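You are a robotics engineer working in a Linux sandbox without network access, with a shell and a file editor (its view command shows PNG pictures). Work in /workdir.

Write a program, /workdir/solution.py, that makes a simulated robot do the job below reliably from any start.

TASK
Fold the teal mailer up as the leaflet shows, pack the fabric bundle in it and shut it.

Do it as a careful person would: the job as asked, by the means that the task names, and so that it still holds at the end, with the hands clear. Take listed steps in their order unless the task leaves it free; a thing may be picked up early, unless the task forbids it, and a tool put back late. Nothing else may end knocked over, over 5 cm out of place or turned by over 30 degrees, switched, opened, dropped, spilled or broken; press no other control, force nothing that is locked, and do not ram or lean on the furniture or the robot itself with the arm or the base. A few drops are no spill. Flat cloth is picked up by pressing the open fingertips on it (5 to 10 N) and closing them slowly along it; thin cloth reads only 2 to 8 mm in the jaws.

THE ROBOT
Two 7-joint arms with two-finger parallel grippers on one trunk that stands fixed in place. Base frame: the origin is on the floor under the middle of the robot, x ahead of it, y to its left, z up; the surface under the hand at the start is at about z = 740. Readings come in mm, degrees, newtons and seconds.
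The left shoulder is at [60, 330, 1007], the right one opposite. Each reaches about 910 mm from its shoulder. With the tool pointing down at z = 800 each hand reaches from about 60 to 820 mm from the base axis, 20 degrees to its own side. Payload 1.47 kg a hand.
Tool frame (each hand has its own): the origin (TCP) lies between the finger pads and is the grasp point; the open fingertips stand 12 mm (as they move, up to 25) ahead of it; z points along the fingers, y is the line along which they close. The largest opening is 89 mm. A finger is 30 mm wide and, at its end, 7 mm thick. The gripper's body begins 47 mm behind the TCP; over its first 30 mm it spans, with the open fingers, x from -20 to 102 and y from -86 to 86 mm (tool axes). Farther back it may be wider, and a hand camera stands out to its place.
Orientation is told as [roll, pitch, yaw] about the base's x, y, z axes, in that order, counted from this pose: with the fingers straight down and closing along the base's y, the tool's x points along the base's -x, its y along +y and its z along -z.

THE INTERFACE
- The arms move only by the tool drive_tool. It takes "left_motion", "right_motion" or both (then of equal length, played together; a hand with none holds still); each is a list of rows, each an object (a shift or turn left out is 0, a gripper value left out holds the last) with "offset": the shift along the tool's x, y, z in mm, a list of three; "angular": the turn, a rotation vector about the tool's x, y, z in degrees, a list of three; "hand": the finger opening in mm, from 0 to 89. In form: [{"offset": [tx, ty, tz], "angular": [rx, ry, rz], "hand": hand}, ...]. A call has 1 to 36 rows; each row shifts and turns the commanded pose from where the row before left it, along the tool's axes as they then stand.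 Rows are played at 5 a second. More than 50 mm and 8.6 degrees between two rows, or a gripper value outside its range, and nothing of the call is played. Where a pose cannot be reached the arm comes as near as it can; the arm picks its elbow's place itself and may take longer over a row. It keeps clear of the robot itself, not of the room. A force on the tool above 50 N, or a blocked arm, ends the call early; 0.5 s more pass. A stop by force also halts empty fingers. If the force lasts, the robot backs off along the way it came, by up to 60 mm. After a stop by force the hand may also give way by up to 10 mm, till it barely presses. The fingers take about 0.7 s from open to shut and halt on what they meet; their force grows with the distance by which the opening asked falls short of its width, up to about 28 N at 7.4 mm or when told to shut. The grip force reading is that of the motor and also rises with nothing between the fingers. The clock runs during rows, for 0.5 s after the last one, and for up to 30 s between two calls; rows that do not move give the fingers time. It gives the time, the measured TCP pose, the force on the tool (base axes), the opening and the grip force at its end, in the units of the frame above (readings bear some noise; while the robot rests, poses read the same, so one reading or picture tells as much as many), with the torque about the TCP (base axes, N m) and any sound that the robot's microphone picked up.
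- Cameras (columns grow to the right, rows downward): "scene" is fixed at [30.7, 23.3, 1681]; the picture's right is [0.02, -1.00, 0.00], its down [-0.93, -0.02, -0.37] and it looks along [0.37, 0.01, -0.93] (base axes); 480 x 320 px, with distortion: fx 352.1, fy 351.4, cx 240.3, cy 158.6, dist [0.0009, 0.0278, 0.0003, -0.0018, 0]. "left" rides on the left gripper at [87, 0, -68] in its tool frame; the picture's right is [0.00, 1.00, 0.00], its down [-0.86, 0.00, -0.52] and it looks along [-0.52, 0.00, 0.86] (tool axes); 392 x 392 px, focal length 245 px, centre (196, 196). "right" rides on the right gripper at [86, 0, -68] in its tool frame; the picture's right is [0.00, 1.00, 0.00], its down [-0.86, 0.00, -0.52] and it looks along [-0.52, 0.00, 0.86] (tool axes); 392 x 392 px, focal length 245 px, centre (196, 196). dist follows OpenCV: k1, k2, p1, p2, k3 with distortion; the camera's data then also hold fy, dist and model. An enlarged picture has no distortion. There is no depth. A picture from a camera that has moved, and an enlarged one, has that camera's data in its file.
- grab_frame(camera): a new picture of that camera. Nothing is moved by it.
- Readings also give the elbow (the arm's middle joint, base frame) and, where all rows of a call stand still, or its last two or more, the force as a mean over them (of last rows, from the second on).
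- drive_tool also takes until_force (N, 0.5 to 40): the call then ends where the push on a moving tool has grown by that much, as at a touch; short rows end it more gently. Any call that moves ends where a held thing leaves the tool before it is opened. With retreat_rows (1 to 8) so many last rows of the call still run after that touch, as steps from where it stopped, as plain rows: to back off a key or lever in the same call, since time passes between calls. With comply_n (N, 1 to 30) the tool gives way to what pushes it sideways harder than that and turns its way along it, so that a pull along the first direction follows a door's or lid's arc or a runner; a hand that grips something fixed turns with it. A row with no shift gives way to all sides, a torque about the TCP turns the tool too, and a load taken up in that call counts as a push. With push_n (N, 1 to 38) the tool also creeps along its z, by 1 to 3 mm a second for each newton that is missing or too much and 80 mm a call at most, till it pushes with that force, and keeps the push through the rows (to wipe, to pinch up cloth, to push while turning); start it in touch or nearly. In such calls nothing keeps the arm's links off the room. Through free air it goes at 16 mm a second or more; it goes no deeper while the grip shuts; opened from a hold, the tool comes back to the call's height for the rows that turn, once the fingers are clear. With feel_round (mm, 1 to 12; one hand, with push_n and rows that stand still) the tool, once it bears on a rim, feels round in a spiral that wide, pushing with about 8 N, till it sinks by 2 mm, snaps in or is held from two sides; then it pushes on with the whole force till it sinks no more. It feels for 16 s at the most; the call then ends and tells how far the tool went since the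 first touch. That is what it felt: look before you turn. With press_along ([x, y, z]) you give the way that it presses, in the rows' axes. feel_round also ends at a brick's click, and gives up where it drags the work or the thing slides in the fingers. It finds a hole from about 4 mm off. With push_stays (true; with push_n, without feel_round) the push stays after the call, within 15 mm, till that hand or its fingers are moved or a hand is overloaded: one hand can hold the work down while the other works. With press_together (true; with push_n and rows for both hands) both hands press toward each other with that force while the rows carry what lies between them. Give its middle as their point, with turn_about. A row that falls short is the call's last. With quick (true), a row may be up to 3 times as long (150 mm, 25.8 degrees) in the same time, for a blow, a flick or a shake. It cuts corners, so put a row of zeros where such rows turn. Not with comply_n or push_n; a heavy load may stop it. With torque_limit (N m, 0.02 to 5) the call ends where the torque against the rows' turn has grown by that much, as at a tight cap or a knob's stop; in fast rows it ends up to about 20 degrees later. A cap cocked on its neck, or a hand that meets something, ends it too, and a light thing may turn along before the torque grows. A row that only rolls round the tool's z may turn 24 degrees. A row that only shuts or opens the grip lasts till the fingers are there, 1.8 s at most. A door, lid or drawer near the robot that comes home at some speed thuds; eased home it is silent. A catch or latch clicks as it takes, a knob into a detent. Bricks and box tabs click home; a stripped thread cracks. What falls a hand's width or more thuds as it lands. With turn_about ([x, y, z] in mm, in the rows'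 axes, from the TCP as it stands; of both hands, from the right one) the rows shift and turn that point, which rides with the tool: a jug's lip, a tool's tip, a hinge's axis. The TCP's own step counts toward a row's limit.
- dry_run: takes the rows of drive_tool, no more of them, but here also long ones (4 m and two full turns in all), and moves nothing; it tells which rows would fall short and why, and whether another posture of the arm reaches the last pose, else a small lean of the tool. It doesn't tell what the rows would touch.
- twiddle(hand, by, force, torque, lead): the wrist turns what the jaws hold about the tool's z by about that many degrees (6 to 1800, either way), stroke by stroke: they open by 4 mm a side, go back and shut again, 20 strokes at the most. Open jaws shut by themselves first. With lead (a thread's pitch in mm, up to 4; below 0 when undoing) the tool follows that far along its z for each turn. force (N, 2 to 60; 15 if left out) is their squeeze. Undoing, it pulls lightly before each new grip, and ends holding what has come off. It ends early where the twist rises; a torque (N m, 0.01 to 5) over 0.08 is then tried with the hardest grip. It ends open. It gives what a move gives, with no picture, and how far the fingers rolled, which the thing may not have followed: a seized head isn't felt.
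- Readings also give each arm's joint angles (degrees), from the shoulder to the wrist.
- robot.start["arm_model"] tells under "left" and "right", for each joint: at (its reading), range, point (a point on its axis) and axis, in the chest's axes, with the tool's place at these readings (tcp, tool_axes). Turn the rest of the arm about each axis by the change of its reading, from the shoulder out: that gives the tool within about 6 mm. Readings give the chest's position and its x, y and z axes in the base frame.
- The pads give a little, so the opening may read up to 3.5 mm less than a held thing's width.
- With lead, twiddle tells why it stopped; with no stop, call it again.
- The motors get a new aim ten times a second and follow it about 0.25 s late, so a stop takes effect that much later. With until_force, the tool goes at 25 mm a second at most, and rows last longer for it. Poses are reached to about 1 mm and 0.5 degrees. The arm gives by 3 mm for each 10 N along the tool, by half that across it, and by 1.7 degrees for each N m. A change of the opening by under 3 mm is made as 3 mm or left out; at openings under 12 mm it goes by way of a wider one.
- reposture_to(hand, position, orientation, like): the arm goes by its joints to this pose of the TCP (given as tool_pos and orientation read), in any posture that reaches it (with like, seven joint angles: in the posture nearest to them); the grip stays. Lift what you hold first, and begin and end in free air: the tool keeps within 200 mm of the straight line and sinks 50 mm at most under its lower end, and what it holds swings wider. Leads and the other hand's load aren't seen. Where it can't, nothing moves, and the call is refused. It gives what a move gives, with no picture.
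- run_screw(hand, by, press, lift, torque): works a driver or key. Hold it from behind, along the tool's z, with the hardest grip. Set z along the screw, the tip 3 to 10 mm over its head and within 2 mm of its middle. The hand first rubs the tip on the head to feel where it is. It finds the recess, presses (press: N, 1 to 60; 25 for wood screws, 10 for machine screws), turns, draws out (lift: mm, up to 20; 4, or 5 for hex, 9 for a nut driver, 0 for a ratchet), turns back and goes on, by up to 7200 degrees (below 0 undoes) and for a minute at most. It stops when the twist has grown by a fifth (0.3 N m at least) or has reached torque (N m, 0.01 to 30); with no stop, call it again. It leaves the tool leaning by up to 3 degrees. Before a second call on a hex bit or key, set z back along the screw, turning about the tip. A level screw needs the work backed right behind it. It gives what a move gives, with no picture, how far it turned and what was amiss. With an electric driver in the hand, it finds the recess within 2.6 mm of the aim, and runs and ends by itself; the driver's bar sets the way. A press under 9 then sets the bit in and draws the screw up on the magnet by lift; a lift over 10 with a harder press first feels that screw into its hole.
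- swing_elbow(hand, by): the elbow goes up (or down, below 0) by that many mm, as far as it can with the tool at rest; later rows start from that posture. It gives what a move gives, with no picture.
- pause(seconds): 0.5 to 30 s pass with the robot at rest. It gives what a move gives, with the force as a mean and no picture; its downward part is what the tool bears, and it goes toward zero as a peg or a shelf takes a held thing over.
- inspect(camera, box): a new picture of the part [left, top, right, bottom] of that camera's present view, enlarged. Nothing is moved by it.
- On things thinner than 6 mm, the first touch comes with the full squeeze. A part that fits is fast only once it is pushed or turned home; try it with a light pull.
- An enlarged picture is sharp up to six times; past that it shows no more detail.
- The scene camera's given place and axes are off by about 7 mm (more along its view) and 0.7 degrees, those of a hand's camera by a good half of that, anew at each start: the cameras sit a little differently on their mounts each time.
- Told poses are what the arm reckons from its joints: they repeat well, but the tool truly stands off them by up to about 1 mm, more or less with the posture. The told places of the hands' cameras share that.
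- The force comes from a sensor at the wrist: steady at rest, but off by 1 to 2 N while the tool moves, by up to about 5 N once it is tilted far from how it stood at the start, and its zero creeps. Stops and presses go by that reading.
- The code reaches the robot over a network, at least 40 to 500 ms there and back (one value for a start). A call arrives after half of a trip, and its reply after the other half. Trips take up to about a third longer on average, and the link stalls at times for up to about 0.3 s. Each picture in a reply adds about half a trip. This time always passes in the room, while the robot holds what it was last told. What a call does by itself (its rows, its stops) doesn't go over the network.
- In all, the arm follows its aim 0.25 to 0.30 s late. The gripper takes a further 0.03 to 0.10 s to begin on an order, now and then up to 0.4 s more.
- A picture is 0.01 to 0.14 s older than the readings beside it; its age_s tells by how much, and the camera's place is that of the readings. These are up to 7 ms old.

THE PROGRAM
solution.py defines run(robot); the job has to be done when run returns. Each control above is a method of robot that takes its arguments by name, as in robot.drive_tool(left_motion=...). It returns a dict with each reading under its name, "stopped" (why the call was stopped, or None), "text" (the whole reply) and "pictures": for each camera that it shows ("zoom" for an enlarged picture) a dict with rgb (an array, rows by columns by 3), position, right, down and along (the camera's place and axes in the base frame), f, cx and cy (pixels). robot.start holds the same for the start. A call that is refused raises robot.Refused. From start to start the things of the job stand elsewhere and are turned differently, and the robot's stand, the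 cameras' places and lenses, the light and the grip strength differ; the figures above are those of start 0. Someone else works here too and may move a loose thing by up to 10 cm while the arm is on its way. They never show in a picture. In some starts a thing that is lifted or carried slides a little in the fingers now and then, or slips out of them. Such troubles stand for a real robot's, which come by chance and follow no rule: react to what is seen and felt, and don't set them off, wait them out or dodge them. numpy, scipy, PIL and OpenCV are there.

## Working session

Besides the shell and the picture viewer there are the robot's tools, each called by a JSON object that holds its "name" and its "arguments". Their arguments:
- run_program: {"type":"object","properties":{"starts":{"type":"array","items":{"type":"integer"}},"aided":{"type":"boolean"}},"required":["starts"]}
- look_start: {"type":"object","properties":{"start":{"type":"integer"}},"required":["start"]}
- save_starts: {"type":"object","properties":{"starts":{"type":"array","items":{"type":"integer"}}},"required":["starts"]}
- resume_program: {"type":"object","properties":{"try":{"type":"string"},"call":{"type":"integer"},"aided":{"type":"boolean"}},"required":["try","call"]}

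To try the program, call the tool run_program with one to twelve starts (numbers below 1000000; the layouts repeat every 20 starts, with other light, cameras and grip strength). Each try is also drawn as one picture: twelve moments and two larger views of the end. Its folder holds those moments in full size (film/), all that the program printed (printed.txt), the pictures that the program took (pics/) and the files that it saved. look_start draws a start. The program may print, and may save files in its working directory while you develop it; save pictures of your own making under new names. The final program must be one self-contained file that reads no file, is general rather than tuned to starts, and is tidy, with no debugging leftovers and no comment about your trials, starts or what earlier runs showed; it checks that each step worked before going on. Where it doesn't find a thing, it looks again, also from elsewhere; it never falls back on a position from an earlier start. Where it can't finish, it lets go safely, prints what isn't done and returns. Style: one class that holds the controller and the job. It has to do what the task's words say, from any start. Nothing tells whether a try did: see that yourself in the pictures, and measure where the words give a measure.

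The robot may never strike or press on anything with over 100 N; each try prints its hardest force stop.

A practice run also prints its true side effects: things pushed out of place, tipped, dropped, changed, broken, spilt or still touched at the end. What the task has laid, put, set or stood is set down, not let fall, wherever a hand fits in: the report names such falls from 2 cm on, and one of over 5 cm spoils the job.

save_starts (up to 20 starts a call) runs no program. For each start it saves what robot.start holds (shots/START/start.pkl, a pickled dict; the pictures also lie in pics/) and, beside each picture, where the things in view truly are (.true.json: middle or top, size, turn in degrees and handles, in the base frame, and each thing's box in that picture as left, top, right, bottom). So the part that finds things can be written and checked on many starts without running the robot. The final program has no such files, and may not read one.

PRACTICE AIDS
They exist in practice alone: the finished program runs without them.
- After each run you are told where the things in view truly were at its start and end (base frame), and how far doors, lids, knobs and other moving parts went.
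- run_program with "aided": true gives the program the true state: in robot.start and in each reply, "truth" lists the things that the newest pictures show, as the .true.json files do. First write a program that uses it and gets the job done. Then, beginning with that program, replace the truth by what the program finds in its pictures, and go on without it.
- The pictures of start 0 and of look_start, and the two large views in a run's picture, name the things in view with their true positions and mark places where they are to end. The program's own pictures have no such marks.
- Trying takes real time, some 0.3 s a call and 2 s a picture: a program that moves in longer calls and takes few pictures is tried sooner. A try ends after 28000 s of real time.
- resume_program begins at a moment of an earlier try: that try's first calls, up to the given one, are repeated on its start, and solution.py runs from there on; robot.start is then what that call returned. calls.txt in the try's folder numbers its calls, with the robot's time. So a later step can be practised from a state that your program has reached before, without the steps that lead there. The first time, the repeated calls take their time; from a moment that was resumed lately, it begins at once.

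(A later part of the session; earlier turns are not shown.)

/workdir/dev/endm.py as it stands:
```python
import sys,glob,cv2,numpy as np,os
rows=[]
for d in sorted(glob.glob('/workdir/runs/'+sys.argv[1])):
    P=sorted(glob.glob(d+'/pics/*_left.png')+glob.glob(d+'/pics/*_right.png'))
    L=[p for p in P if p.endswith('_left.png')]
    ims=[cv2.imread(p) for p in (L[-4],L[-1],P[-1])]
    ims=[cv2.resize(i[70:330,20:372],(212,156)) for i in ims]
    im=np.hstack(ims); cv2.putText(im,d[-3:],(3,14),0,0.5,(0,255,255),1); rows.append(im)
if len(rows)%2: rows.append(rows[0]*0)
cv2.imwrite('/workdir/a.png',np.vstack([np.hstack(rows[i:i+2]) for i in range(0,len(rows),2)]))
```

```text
truly, at the start (base frame, mm): teal mailer middle [442.0, 117.0, 741.0], turned -90.0 degrees; fabric bundle middle [401.0, -162.0, 755.0], turned 103.0 degrees; teal mailer inside top [446.0, 117.0, 743.0], turned -90.0 degrees; teal mailer right inner wall middle [441.0, -63.0, 741.0], turned to 0.0 degrees (shut 90.0, open 0.0); teal mailer left outer wall middle [442.0, 244.0, 741.0], turned to 0.0 degrees (shut 90.0, open 0.0); teal mailer right wall top middle [441.0, -37.0, 741.0], turned to 0.0 degrees (shut 90.0, open 0.0); teal mailer left front ear middle [366.0, 241.0, 741.0], turned to -0.0 degrees (shut 90.0, open 0.0); teal mailer left wall top middle [442.0, 271.0, 741.0], turned to 0.0 degrees (shut 90.0, open 0.0); teal mailer front wall middle [364.0, 117.0, 741.0], turned to 0.0 degrees (shut 90.0, open 0.0); teal mailer left back ear middle [518.0, 240.0, 741.0], turned to 0.0 degrees (shut 90.0, open 0.0); teal mailer left inner wall middle [442.0, 297.0, 741.0], turned to 0.0 degrees (shut 90.0, open 0.0); teal mailer right back ear middle [517.0, -6.0, 741.0], turned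 to 0.0 degrees (shut 90.0, open 0.0); teal mailer right outer wall middle [441.0, -10.0, 741.0], turned to 0.0 degrees (shut 90.0, open 0.0); teal mailer back wall middle [519.0, 117.0, 741.0], turned to -0.0 degrees (shut 90.0, open 0.0); teal mailer right lid wing middle [596.0, 8.0, 741.0], turned to 0.0 degrees (shut 90.0, open 0.0); teal mailer right front ear middle [365.0, -6.0, 741.0], turned to -0.0 degrees (shut 90.0, open 0.0)
truly, at the end (base frame, mm): teal mailer inside top [373.0, -2.0, 743.0], turned -90.0 degrees; teal mailer left wall top middle [369.0, 98.0, 789.0], turned to 89.5 degrees (shut 90.0, open 0.0); teal mailer left lid wing middle [368.0, 90.0, 769.0], turned to 88.6 degrees (shut 90.0, open 0.0); teal mailer right wall top middle [368.0, -102.0, 789.0], turned to 90.1 degrees (shut 90.0, open 0.0); teal mailer left outer wall middle [369.0, 102.0, 765.0], turned to 89.4 degrees (shut 90.0, open 0.0); teal mailer left inner wall middle [369.0, 94.0, 766.0], turned to 89.7 degrees (shut 90.0, open 0.0); teal mailer lid middle [369.0, -2.0, 786.0], turned to 91.1 degrees (shut 90.0, open 0.0); teal mailer right lid wing middle [368.0, -94.0, 769.0], turned to 88.6 degrees (shut 90.0, open 0.0); teal mailer right outer wall middle [368.0, -105.0, 765.0], turned to 89.4 degrees (shut 90.0, open 0.0); teal mailer right inner wall middle [368.0, -98.0, 765.0], turned to 89.1 degrees (shut 90.0, open 0.0); teal mailer back wall middle [422.0, -2.0, 765.0], turned to 91.4 degrees (shut 90.0, open 0.0); teal mailer front wall middle [314.0, -2.0, 765.0], turned to 89.1 degrees (shut 90.0, open 0.0); leaflet middle [791.0, 158.0, 873.0], turned -92.0 degrees
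truly, parts that move: teal mailer right inner wall turns from 90 (shut) to 0 (open) degrees: 0 at the start, 0 to 101.9 on the way, 89.1 at the end; teal mailer left outer wall turns from 90 (shut) to 0 (open) degrees: 0 at the start, 0 to 90.6 on the way, 89.4 at the end; teal mailer right wall top turns from 90 (shut) to 0 (open) degrees: 0 at the start, -0.4 to 90.6 on the way, 90.1 at the end; teal mailer left front ear turns from 90 (shut) to 0 (open) degrees: -0 at the start, -69.5 to 150 on the way, 89.4 at the end; teal mailer left wall top turns from 90 (shut) to 0 (open) degrees: 0 at the start, 0 to 90.2 on the way, 89.5 at the end; teal mailer front wall turns from 90 (shut) to 0 (open) degrees: 0 at the start, -0.1 to 158.2 on the way, 89.1 at the end; teal mailer left back ear turns from 90 (shut) to 0 (open) degrees: 0 at the start, -55.7 to 122.1 on the way, 89.4 at the end; teal mailer left inner wall turns from 90 (shut) to 0 (open) degrees: 0 at the start, 0 to 101.9 on the way, 89.7 at the end
The mailer is folded, packed and shut.

start 157: the program ran to its end; ended at 837 s after 328 calls; force stops 1, the hardest at 50 N; side effects: none; picture: runs/069_start157/film.png
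truly, at the start (base frame, mm): teal mailer middle [344.0, 84.0, 741.0], turned -103.0 degrees; fabric bundle middle [563.0, -152.0, 755.0], turned -169.0 degrees; teal mailer inside top [348.0, 83.0, 743.0], turned -103.0 degrees; teal mailer right lid wing middle [470.0, -58.0, 741.0], turned to 0.0 degrees (shut 90.0, open 0.0); teal mailer right back ear middle [390.0, -54.0, 741.0], turned to 0.0 degrees (shut 90.0, open 0.0); teal mailer right inner wall middle [302.0, -92.0, 741.0], turned to 0.0 degrees (shut 90.0, open 0.0); teal mailer right wall top middle [308.0, -66.0, 741.0], turned to 0.0 degrees (shut 90.0, open 0.0); teal mailer right outer wall middle [314.0, -40.0, 741.0], turned to 0.0 degrees (shut 90.0, open 0.0); teal mailer lid middle [493.0, 48.0, 741.0], turned to -0.0 degrees (shut 90.0, open 0.0); teal mailer back wall middle [419.0, 66.0, 741.0], turned to -0.0 degrees (shut 90.0, open 0.0); teal mailer tuck flap middle [563.0, 31.0, 741.0], turned to -0.0 degrees (shut 90.0, open 0.0); teal mailer right front ear middle [241.0, -19.0, 741.0], turned to -0.0 degrees (shut 90.0, open 0.0); teal mailer left wall top middle [379.0, 233.0, 741.0], turned to 0.0 degrees (shut 90.0, open 0.0); teal mailer left outer wall middle [373.0, 207.0, 741.0], turned to 0.0 degrees (shut 90.0, open 0.0); teal mailer left inner wall middle [386.0, 259.0, 741.0], turned to 0.0 degrees (shut 90.0, open 0.0); teal mailer left back ear middle [447.0, 186.0, 741.0], turned to 0.0 degrees (shut 90.0, open 0.0)
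truly, at the end (base frame, mm): teal mailer inside top [372.0, -1.0, 743.0], turned -89.0 degrees; teal mailer left wall top middle [366.0, 99.0, 789.0], turned to 86.6 degrees (shut 90.0, open 0.0); teal mailer left lid wing middle [366.0, 92.0, 769.0], turned to 88.6 degrees (shut 90.0, open 0.0); teal mailer right wall top middle [370.0, -101.0, 789.0], turned to 86.5 degrees (shut 90.0, open 0.0); teal mailer left outer wall middle [366.0, 103.0, 765.0], turned to 89.4 degrees (shut 90.0, open 0.0); teal mailer left inner wall middle [366.0, 96.0, 766.0], turned to 92.5 degrees (shut 90.0, open 0.0); teal mailer lid middle [369.0, -1.0, 786.0], turned to 91.1 degrees (shut 90.0, open 0.0); teal mailer right lid wing middle [370.0, -93.0, 769.0], turned to 89.3 degrees (shut 90.0, open 0.0); teal mailer right outer wall middle [370.0, -104.0, 765.0], turned to 89.4 degrees (shut 90.0, open 0.0); teal mailer right inner wall middle [370.0, -97.0, 766.0], turned to 92.6 degrees (shut 90.0, open 0.0); teal mailer back wall middle [422.0, 0.0, 765.0], turned to 91.4 degrees (shut 90.0, open 0.0); teal mailer front wall middle [314.0, -2.0, 765.0], turned to 89.1 degrees (shut 90.0, open 0.0); teal mailer tuck flap middle [317.0, -2.0, 764.0], turned to 88.3 degrees (shut 90.0, open 0.0); leaflet middle [753.0, 127.0, 873.0], turned -85.0 degrees
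truly, parts that move: teal mailer right lid wing turns from 90 (shut) to 0 (open) degrees: 0 at the start, 0 to 89.4 on the way, 89.3 at the end; teal mailer right back ear turns from 90 (shut) to 0 (open) degrees: 0 at the start, -71.3 to 118.9 on the way, 89.4 at the end; teal mailer right inner wall turns from 90 (shut) to 0 (open) degrees: 0 at the start, 0 to 109.2 on the way, 92.6 at the end; teal mailer right wall top turns from 90 (shut) to 0 (open) degrees: 0 at the start, -0.4 to 87.2 on the way, 86.5 at the end; teal mailer right outer wall turns from 90 (shut) to 0 (open) degrees: 0 at the start, -0.4 to 90.6 on the way, 89.4 at the end; teal mailer lid turns from 90 (shut) to 0 (open) degrees: -0 at the start, -16.5 to 91.1 on the way, 91.1 at the end; teal mailer back wall turns from 90 (shut) to 0 (open) degrees: -0 at the start, -0 to 161.3 on the way, 91.4 at the end; teal mailer tuck flap turns from 90 (shut) to 0 (open) degrees: -0 at the start, -1.3 to 114.9 on the way, 88.3 at the end
The mailer is folded, packed and shut.
```

```bash
cd /workdir; python3 dev/endm.py '069_*'; cp a.png b.png; python3 - <<'E'
import glob,cv2,numpy as np,os
P=sorted(glob.glob('/workdir/runs/069_start140/pics/*.png'))[-18:-6]
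ims=[]
for p in P:
    i=cv2.resize(cv2.imread(p),(260,260)); cv2.putText(i,os.path.basename(p)[:-4],(3,14),0,0.5,(0,255,255),1); ims.append(i)
cv2.imwrite('/workdir/a.png',np.vstack([np.hstack(ims[k:k+4]) for k in (0,4,8)]))
E
```

```text
(no output)
```

View /workdir/a.png

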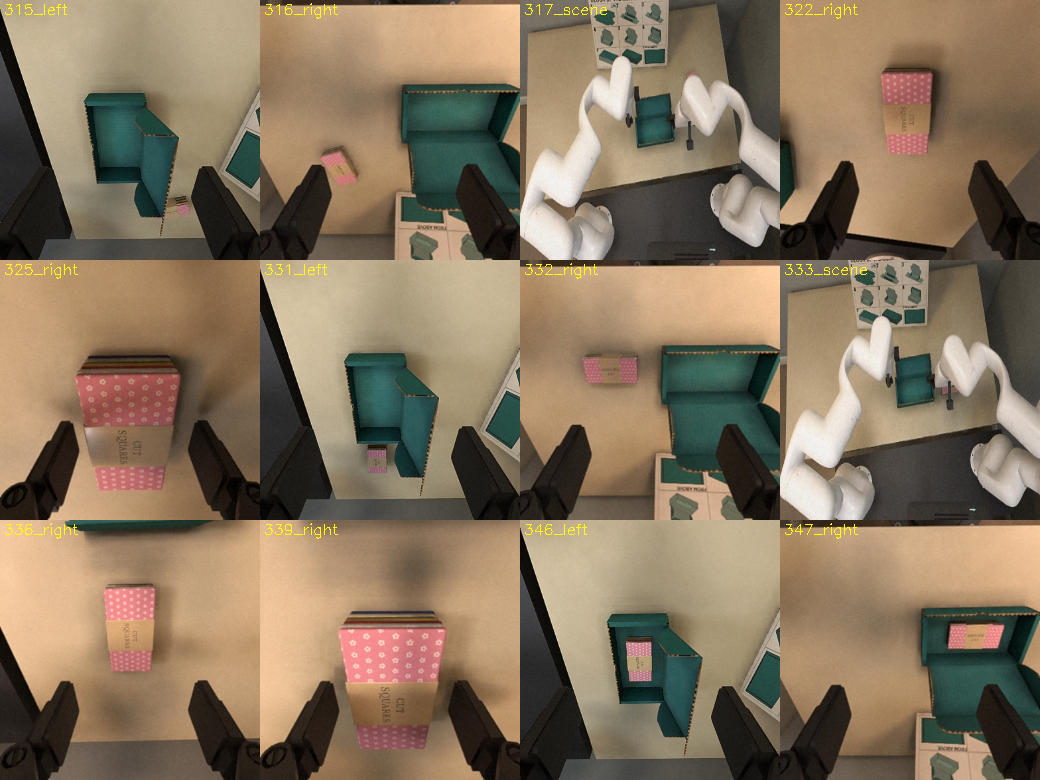

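View /workdir/b.png

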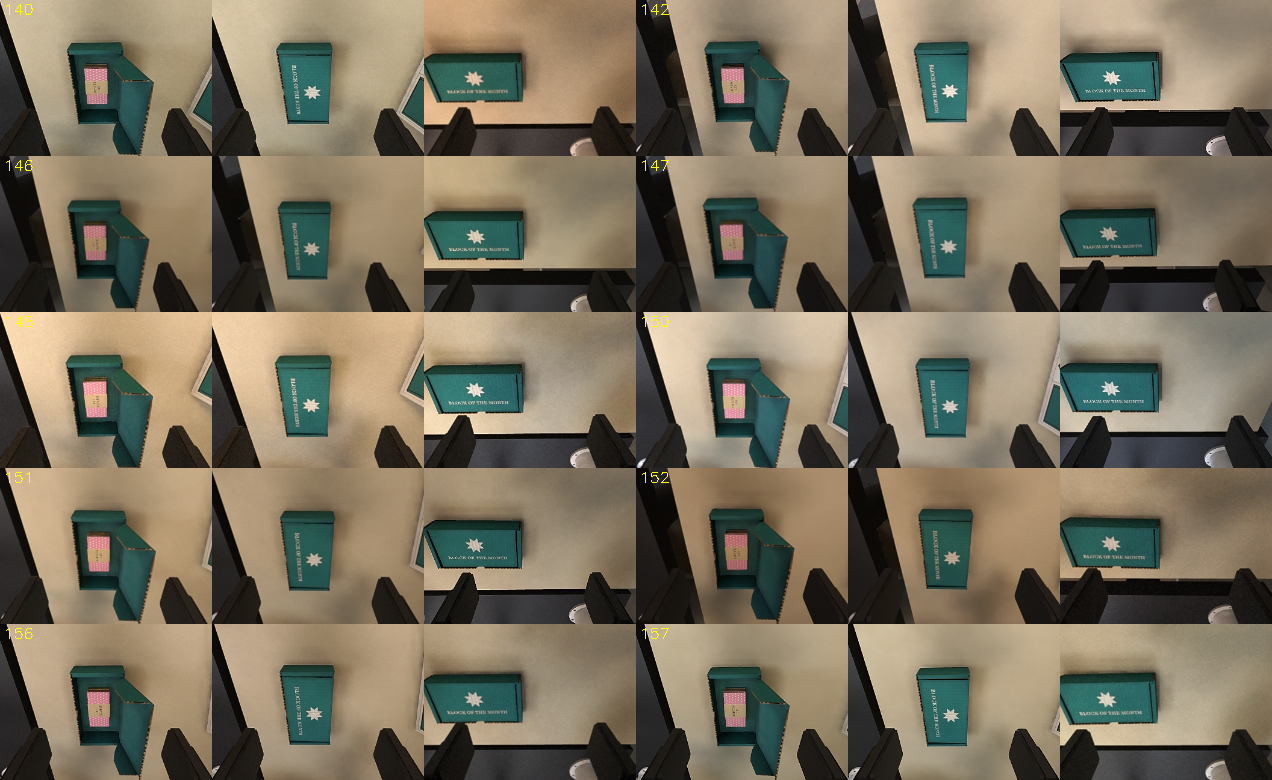

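```bash
cd /workdir; for d in runs/068_* runs/069_*; do cmp -s solution.py $d/solution.py || echo differs $d; done; grep -nE '^(import|from|class|def run)' solution.py; grep -nciE 'open\(|truth|pickle|imwrite|debug|spy' solution.py; grep -h -v 'folded, packed and shut' runs/06[89]_*/printed.txt; for d in runs/068_* runs/069_*; do echo -n "${d: -3}:$(ls $d/pics/*_left.png | wc -l) "; done; echo
```

```text
7:import re
8:from collections import namedtuple
9:from functools import partial
11:import cv2
12:import numpy as np
13:from scipy.optimize import least_squares
14:from scipy.spatial.transform import Rotation
279:class MailerJob:
1316:def run(robot):
0
Trouble while trying to pack the bundle: stopped in row 17 (right hand): the held thing left the tool; the commanded pose is now the measured one
121:26 123:26 124:26 125:26 126:26 129:26 133:26 134:26 135:26 137:26 138:25 139:26 140:27 142:26 146:26 147:26 148:27 150:26 151:25 152:26 156:26 157:26 
```

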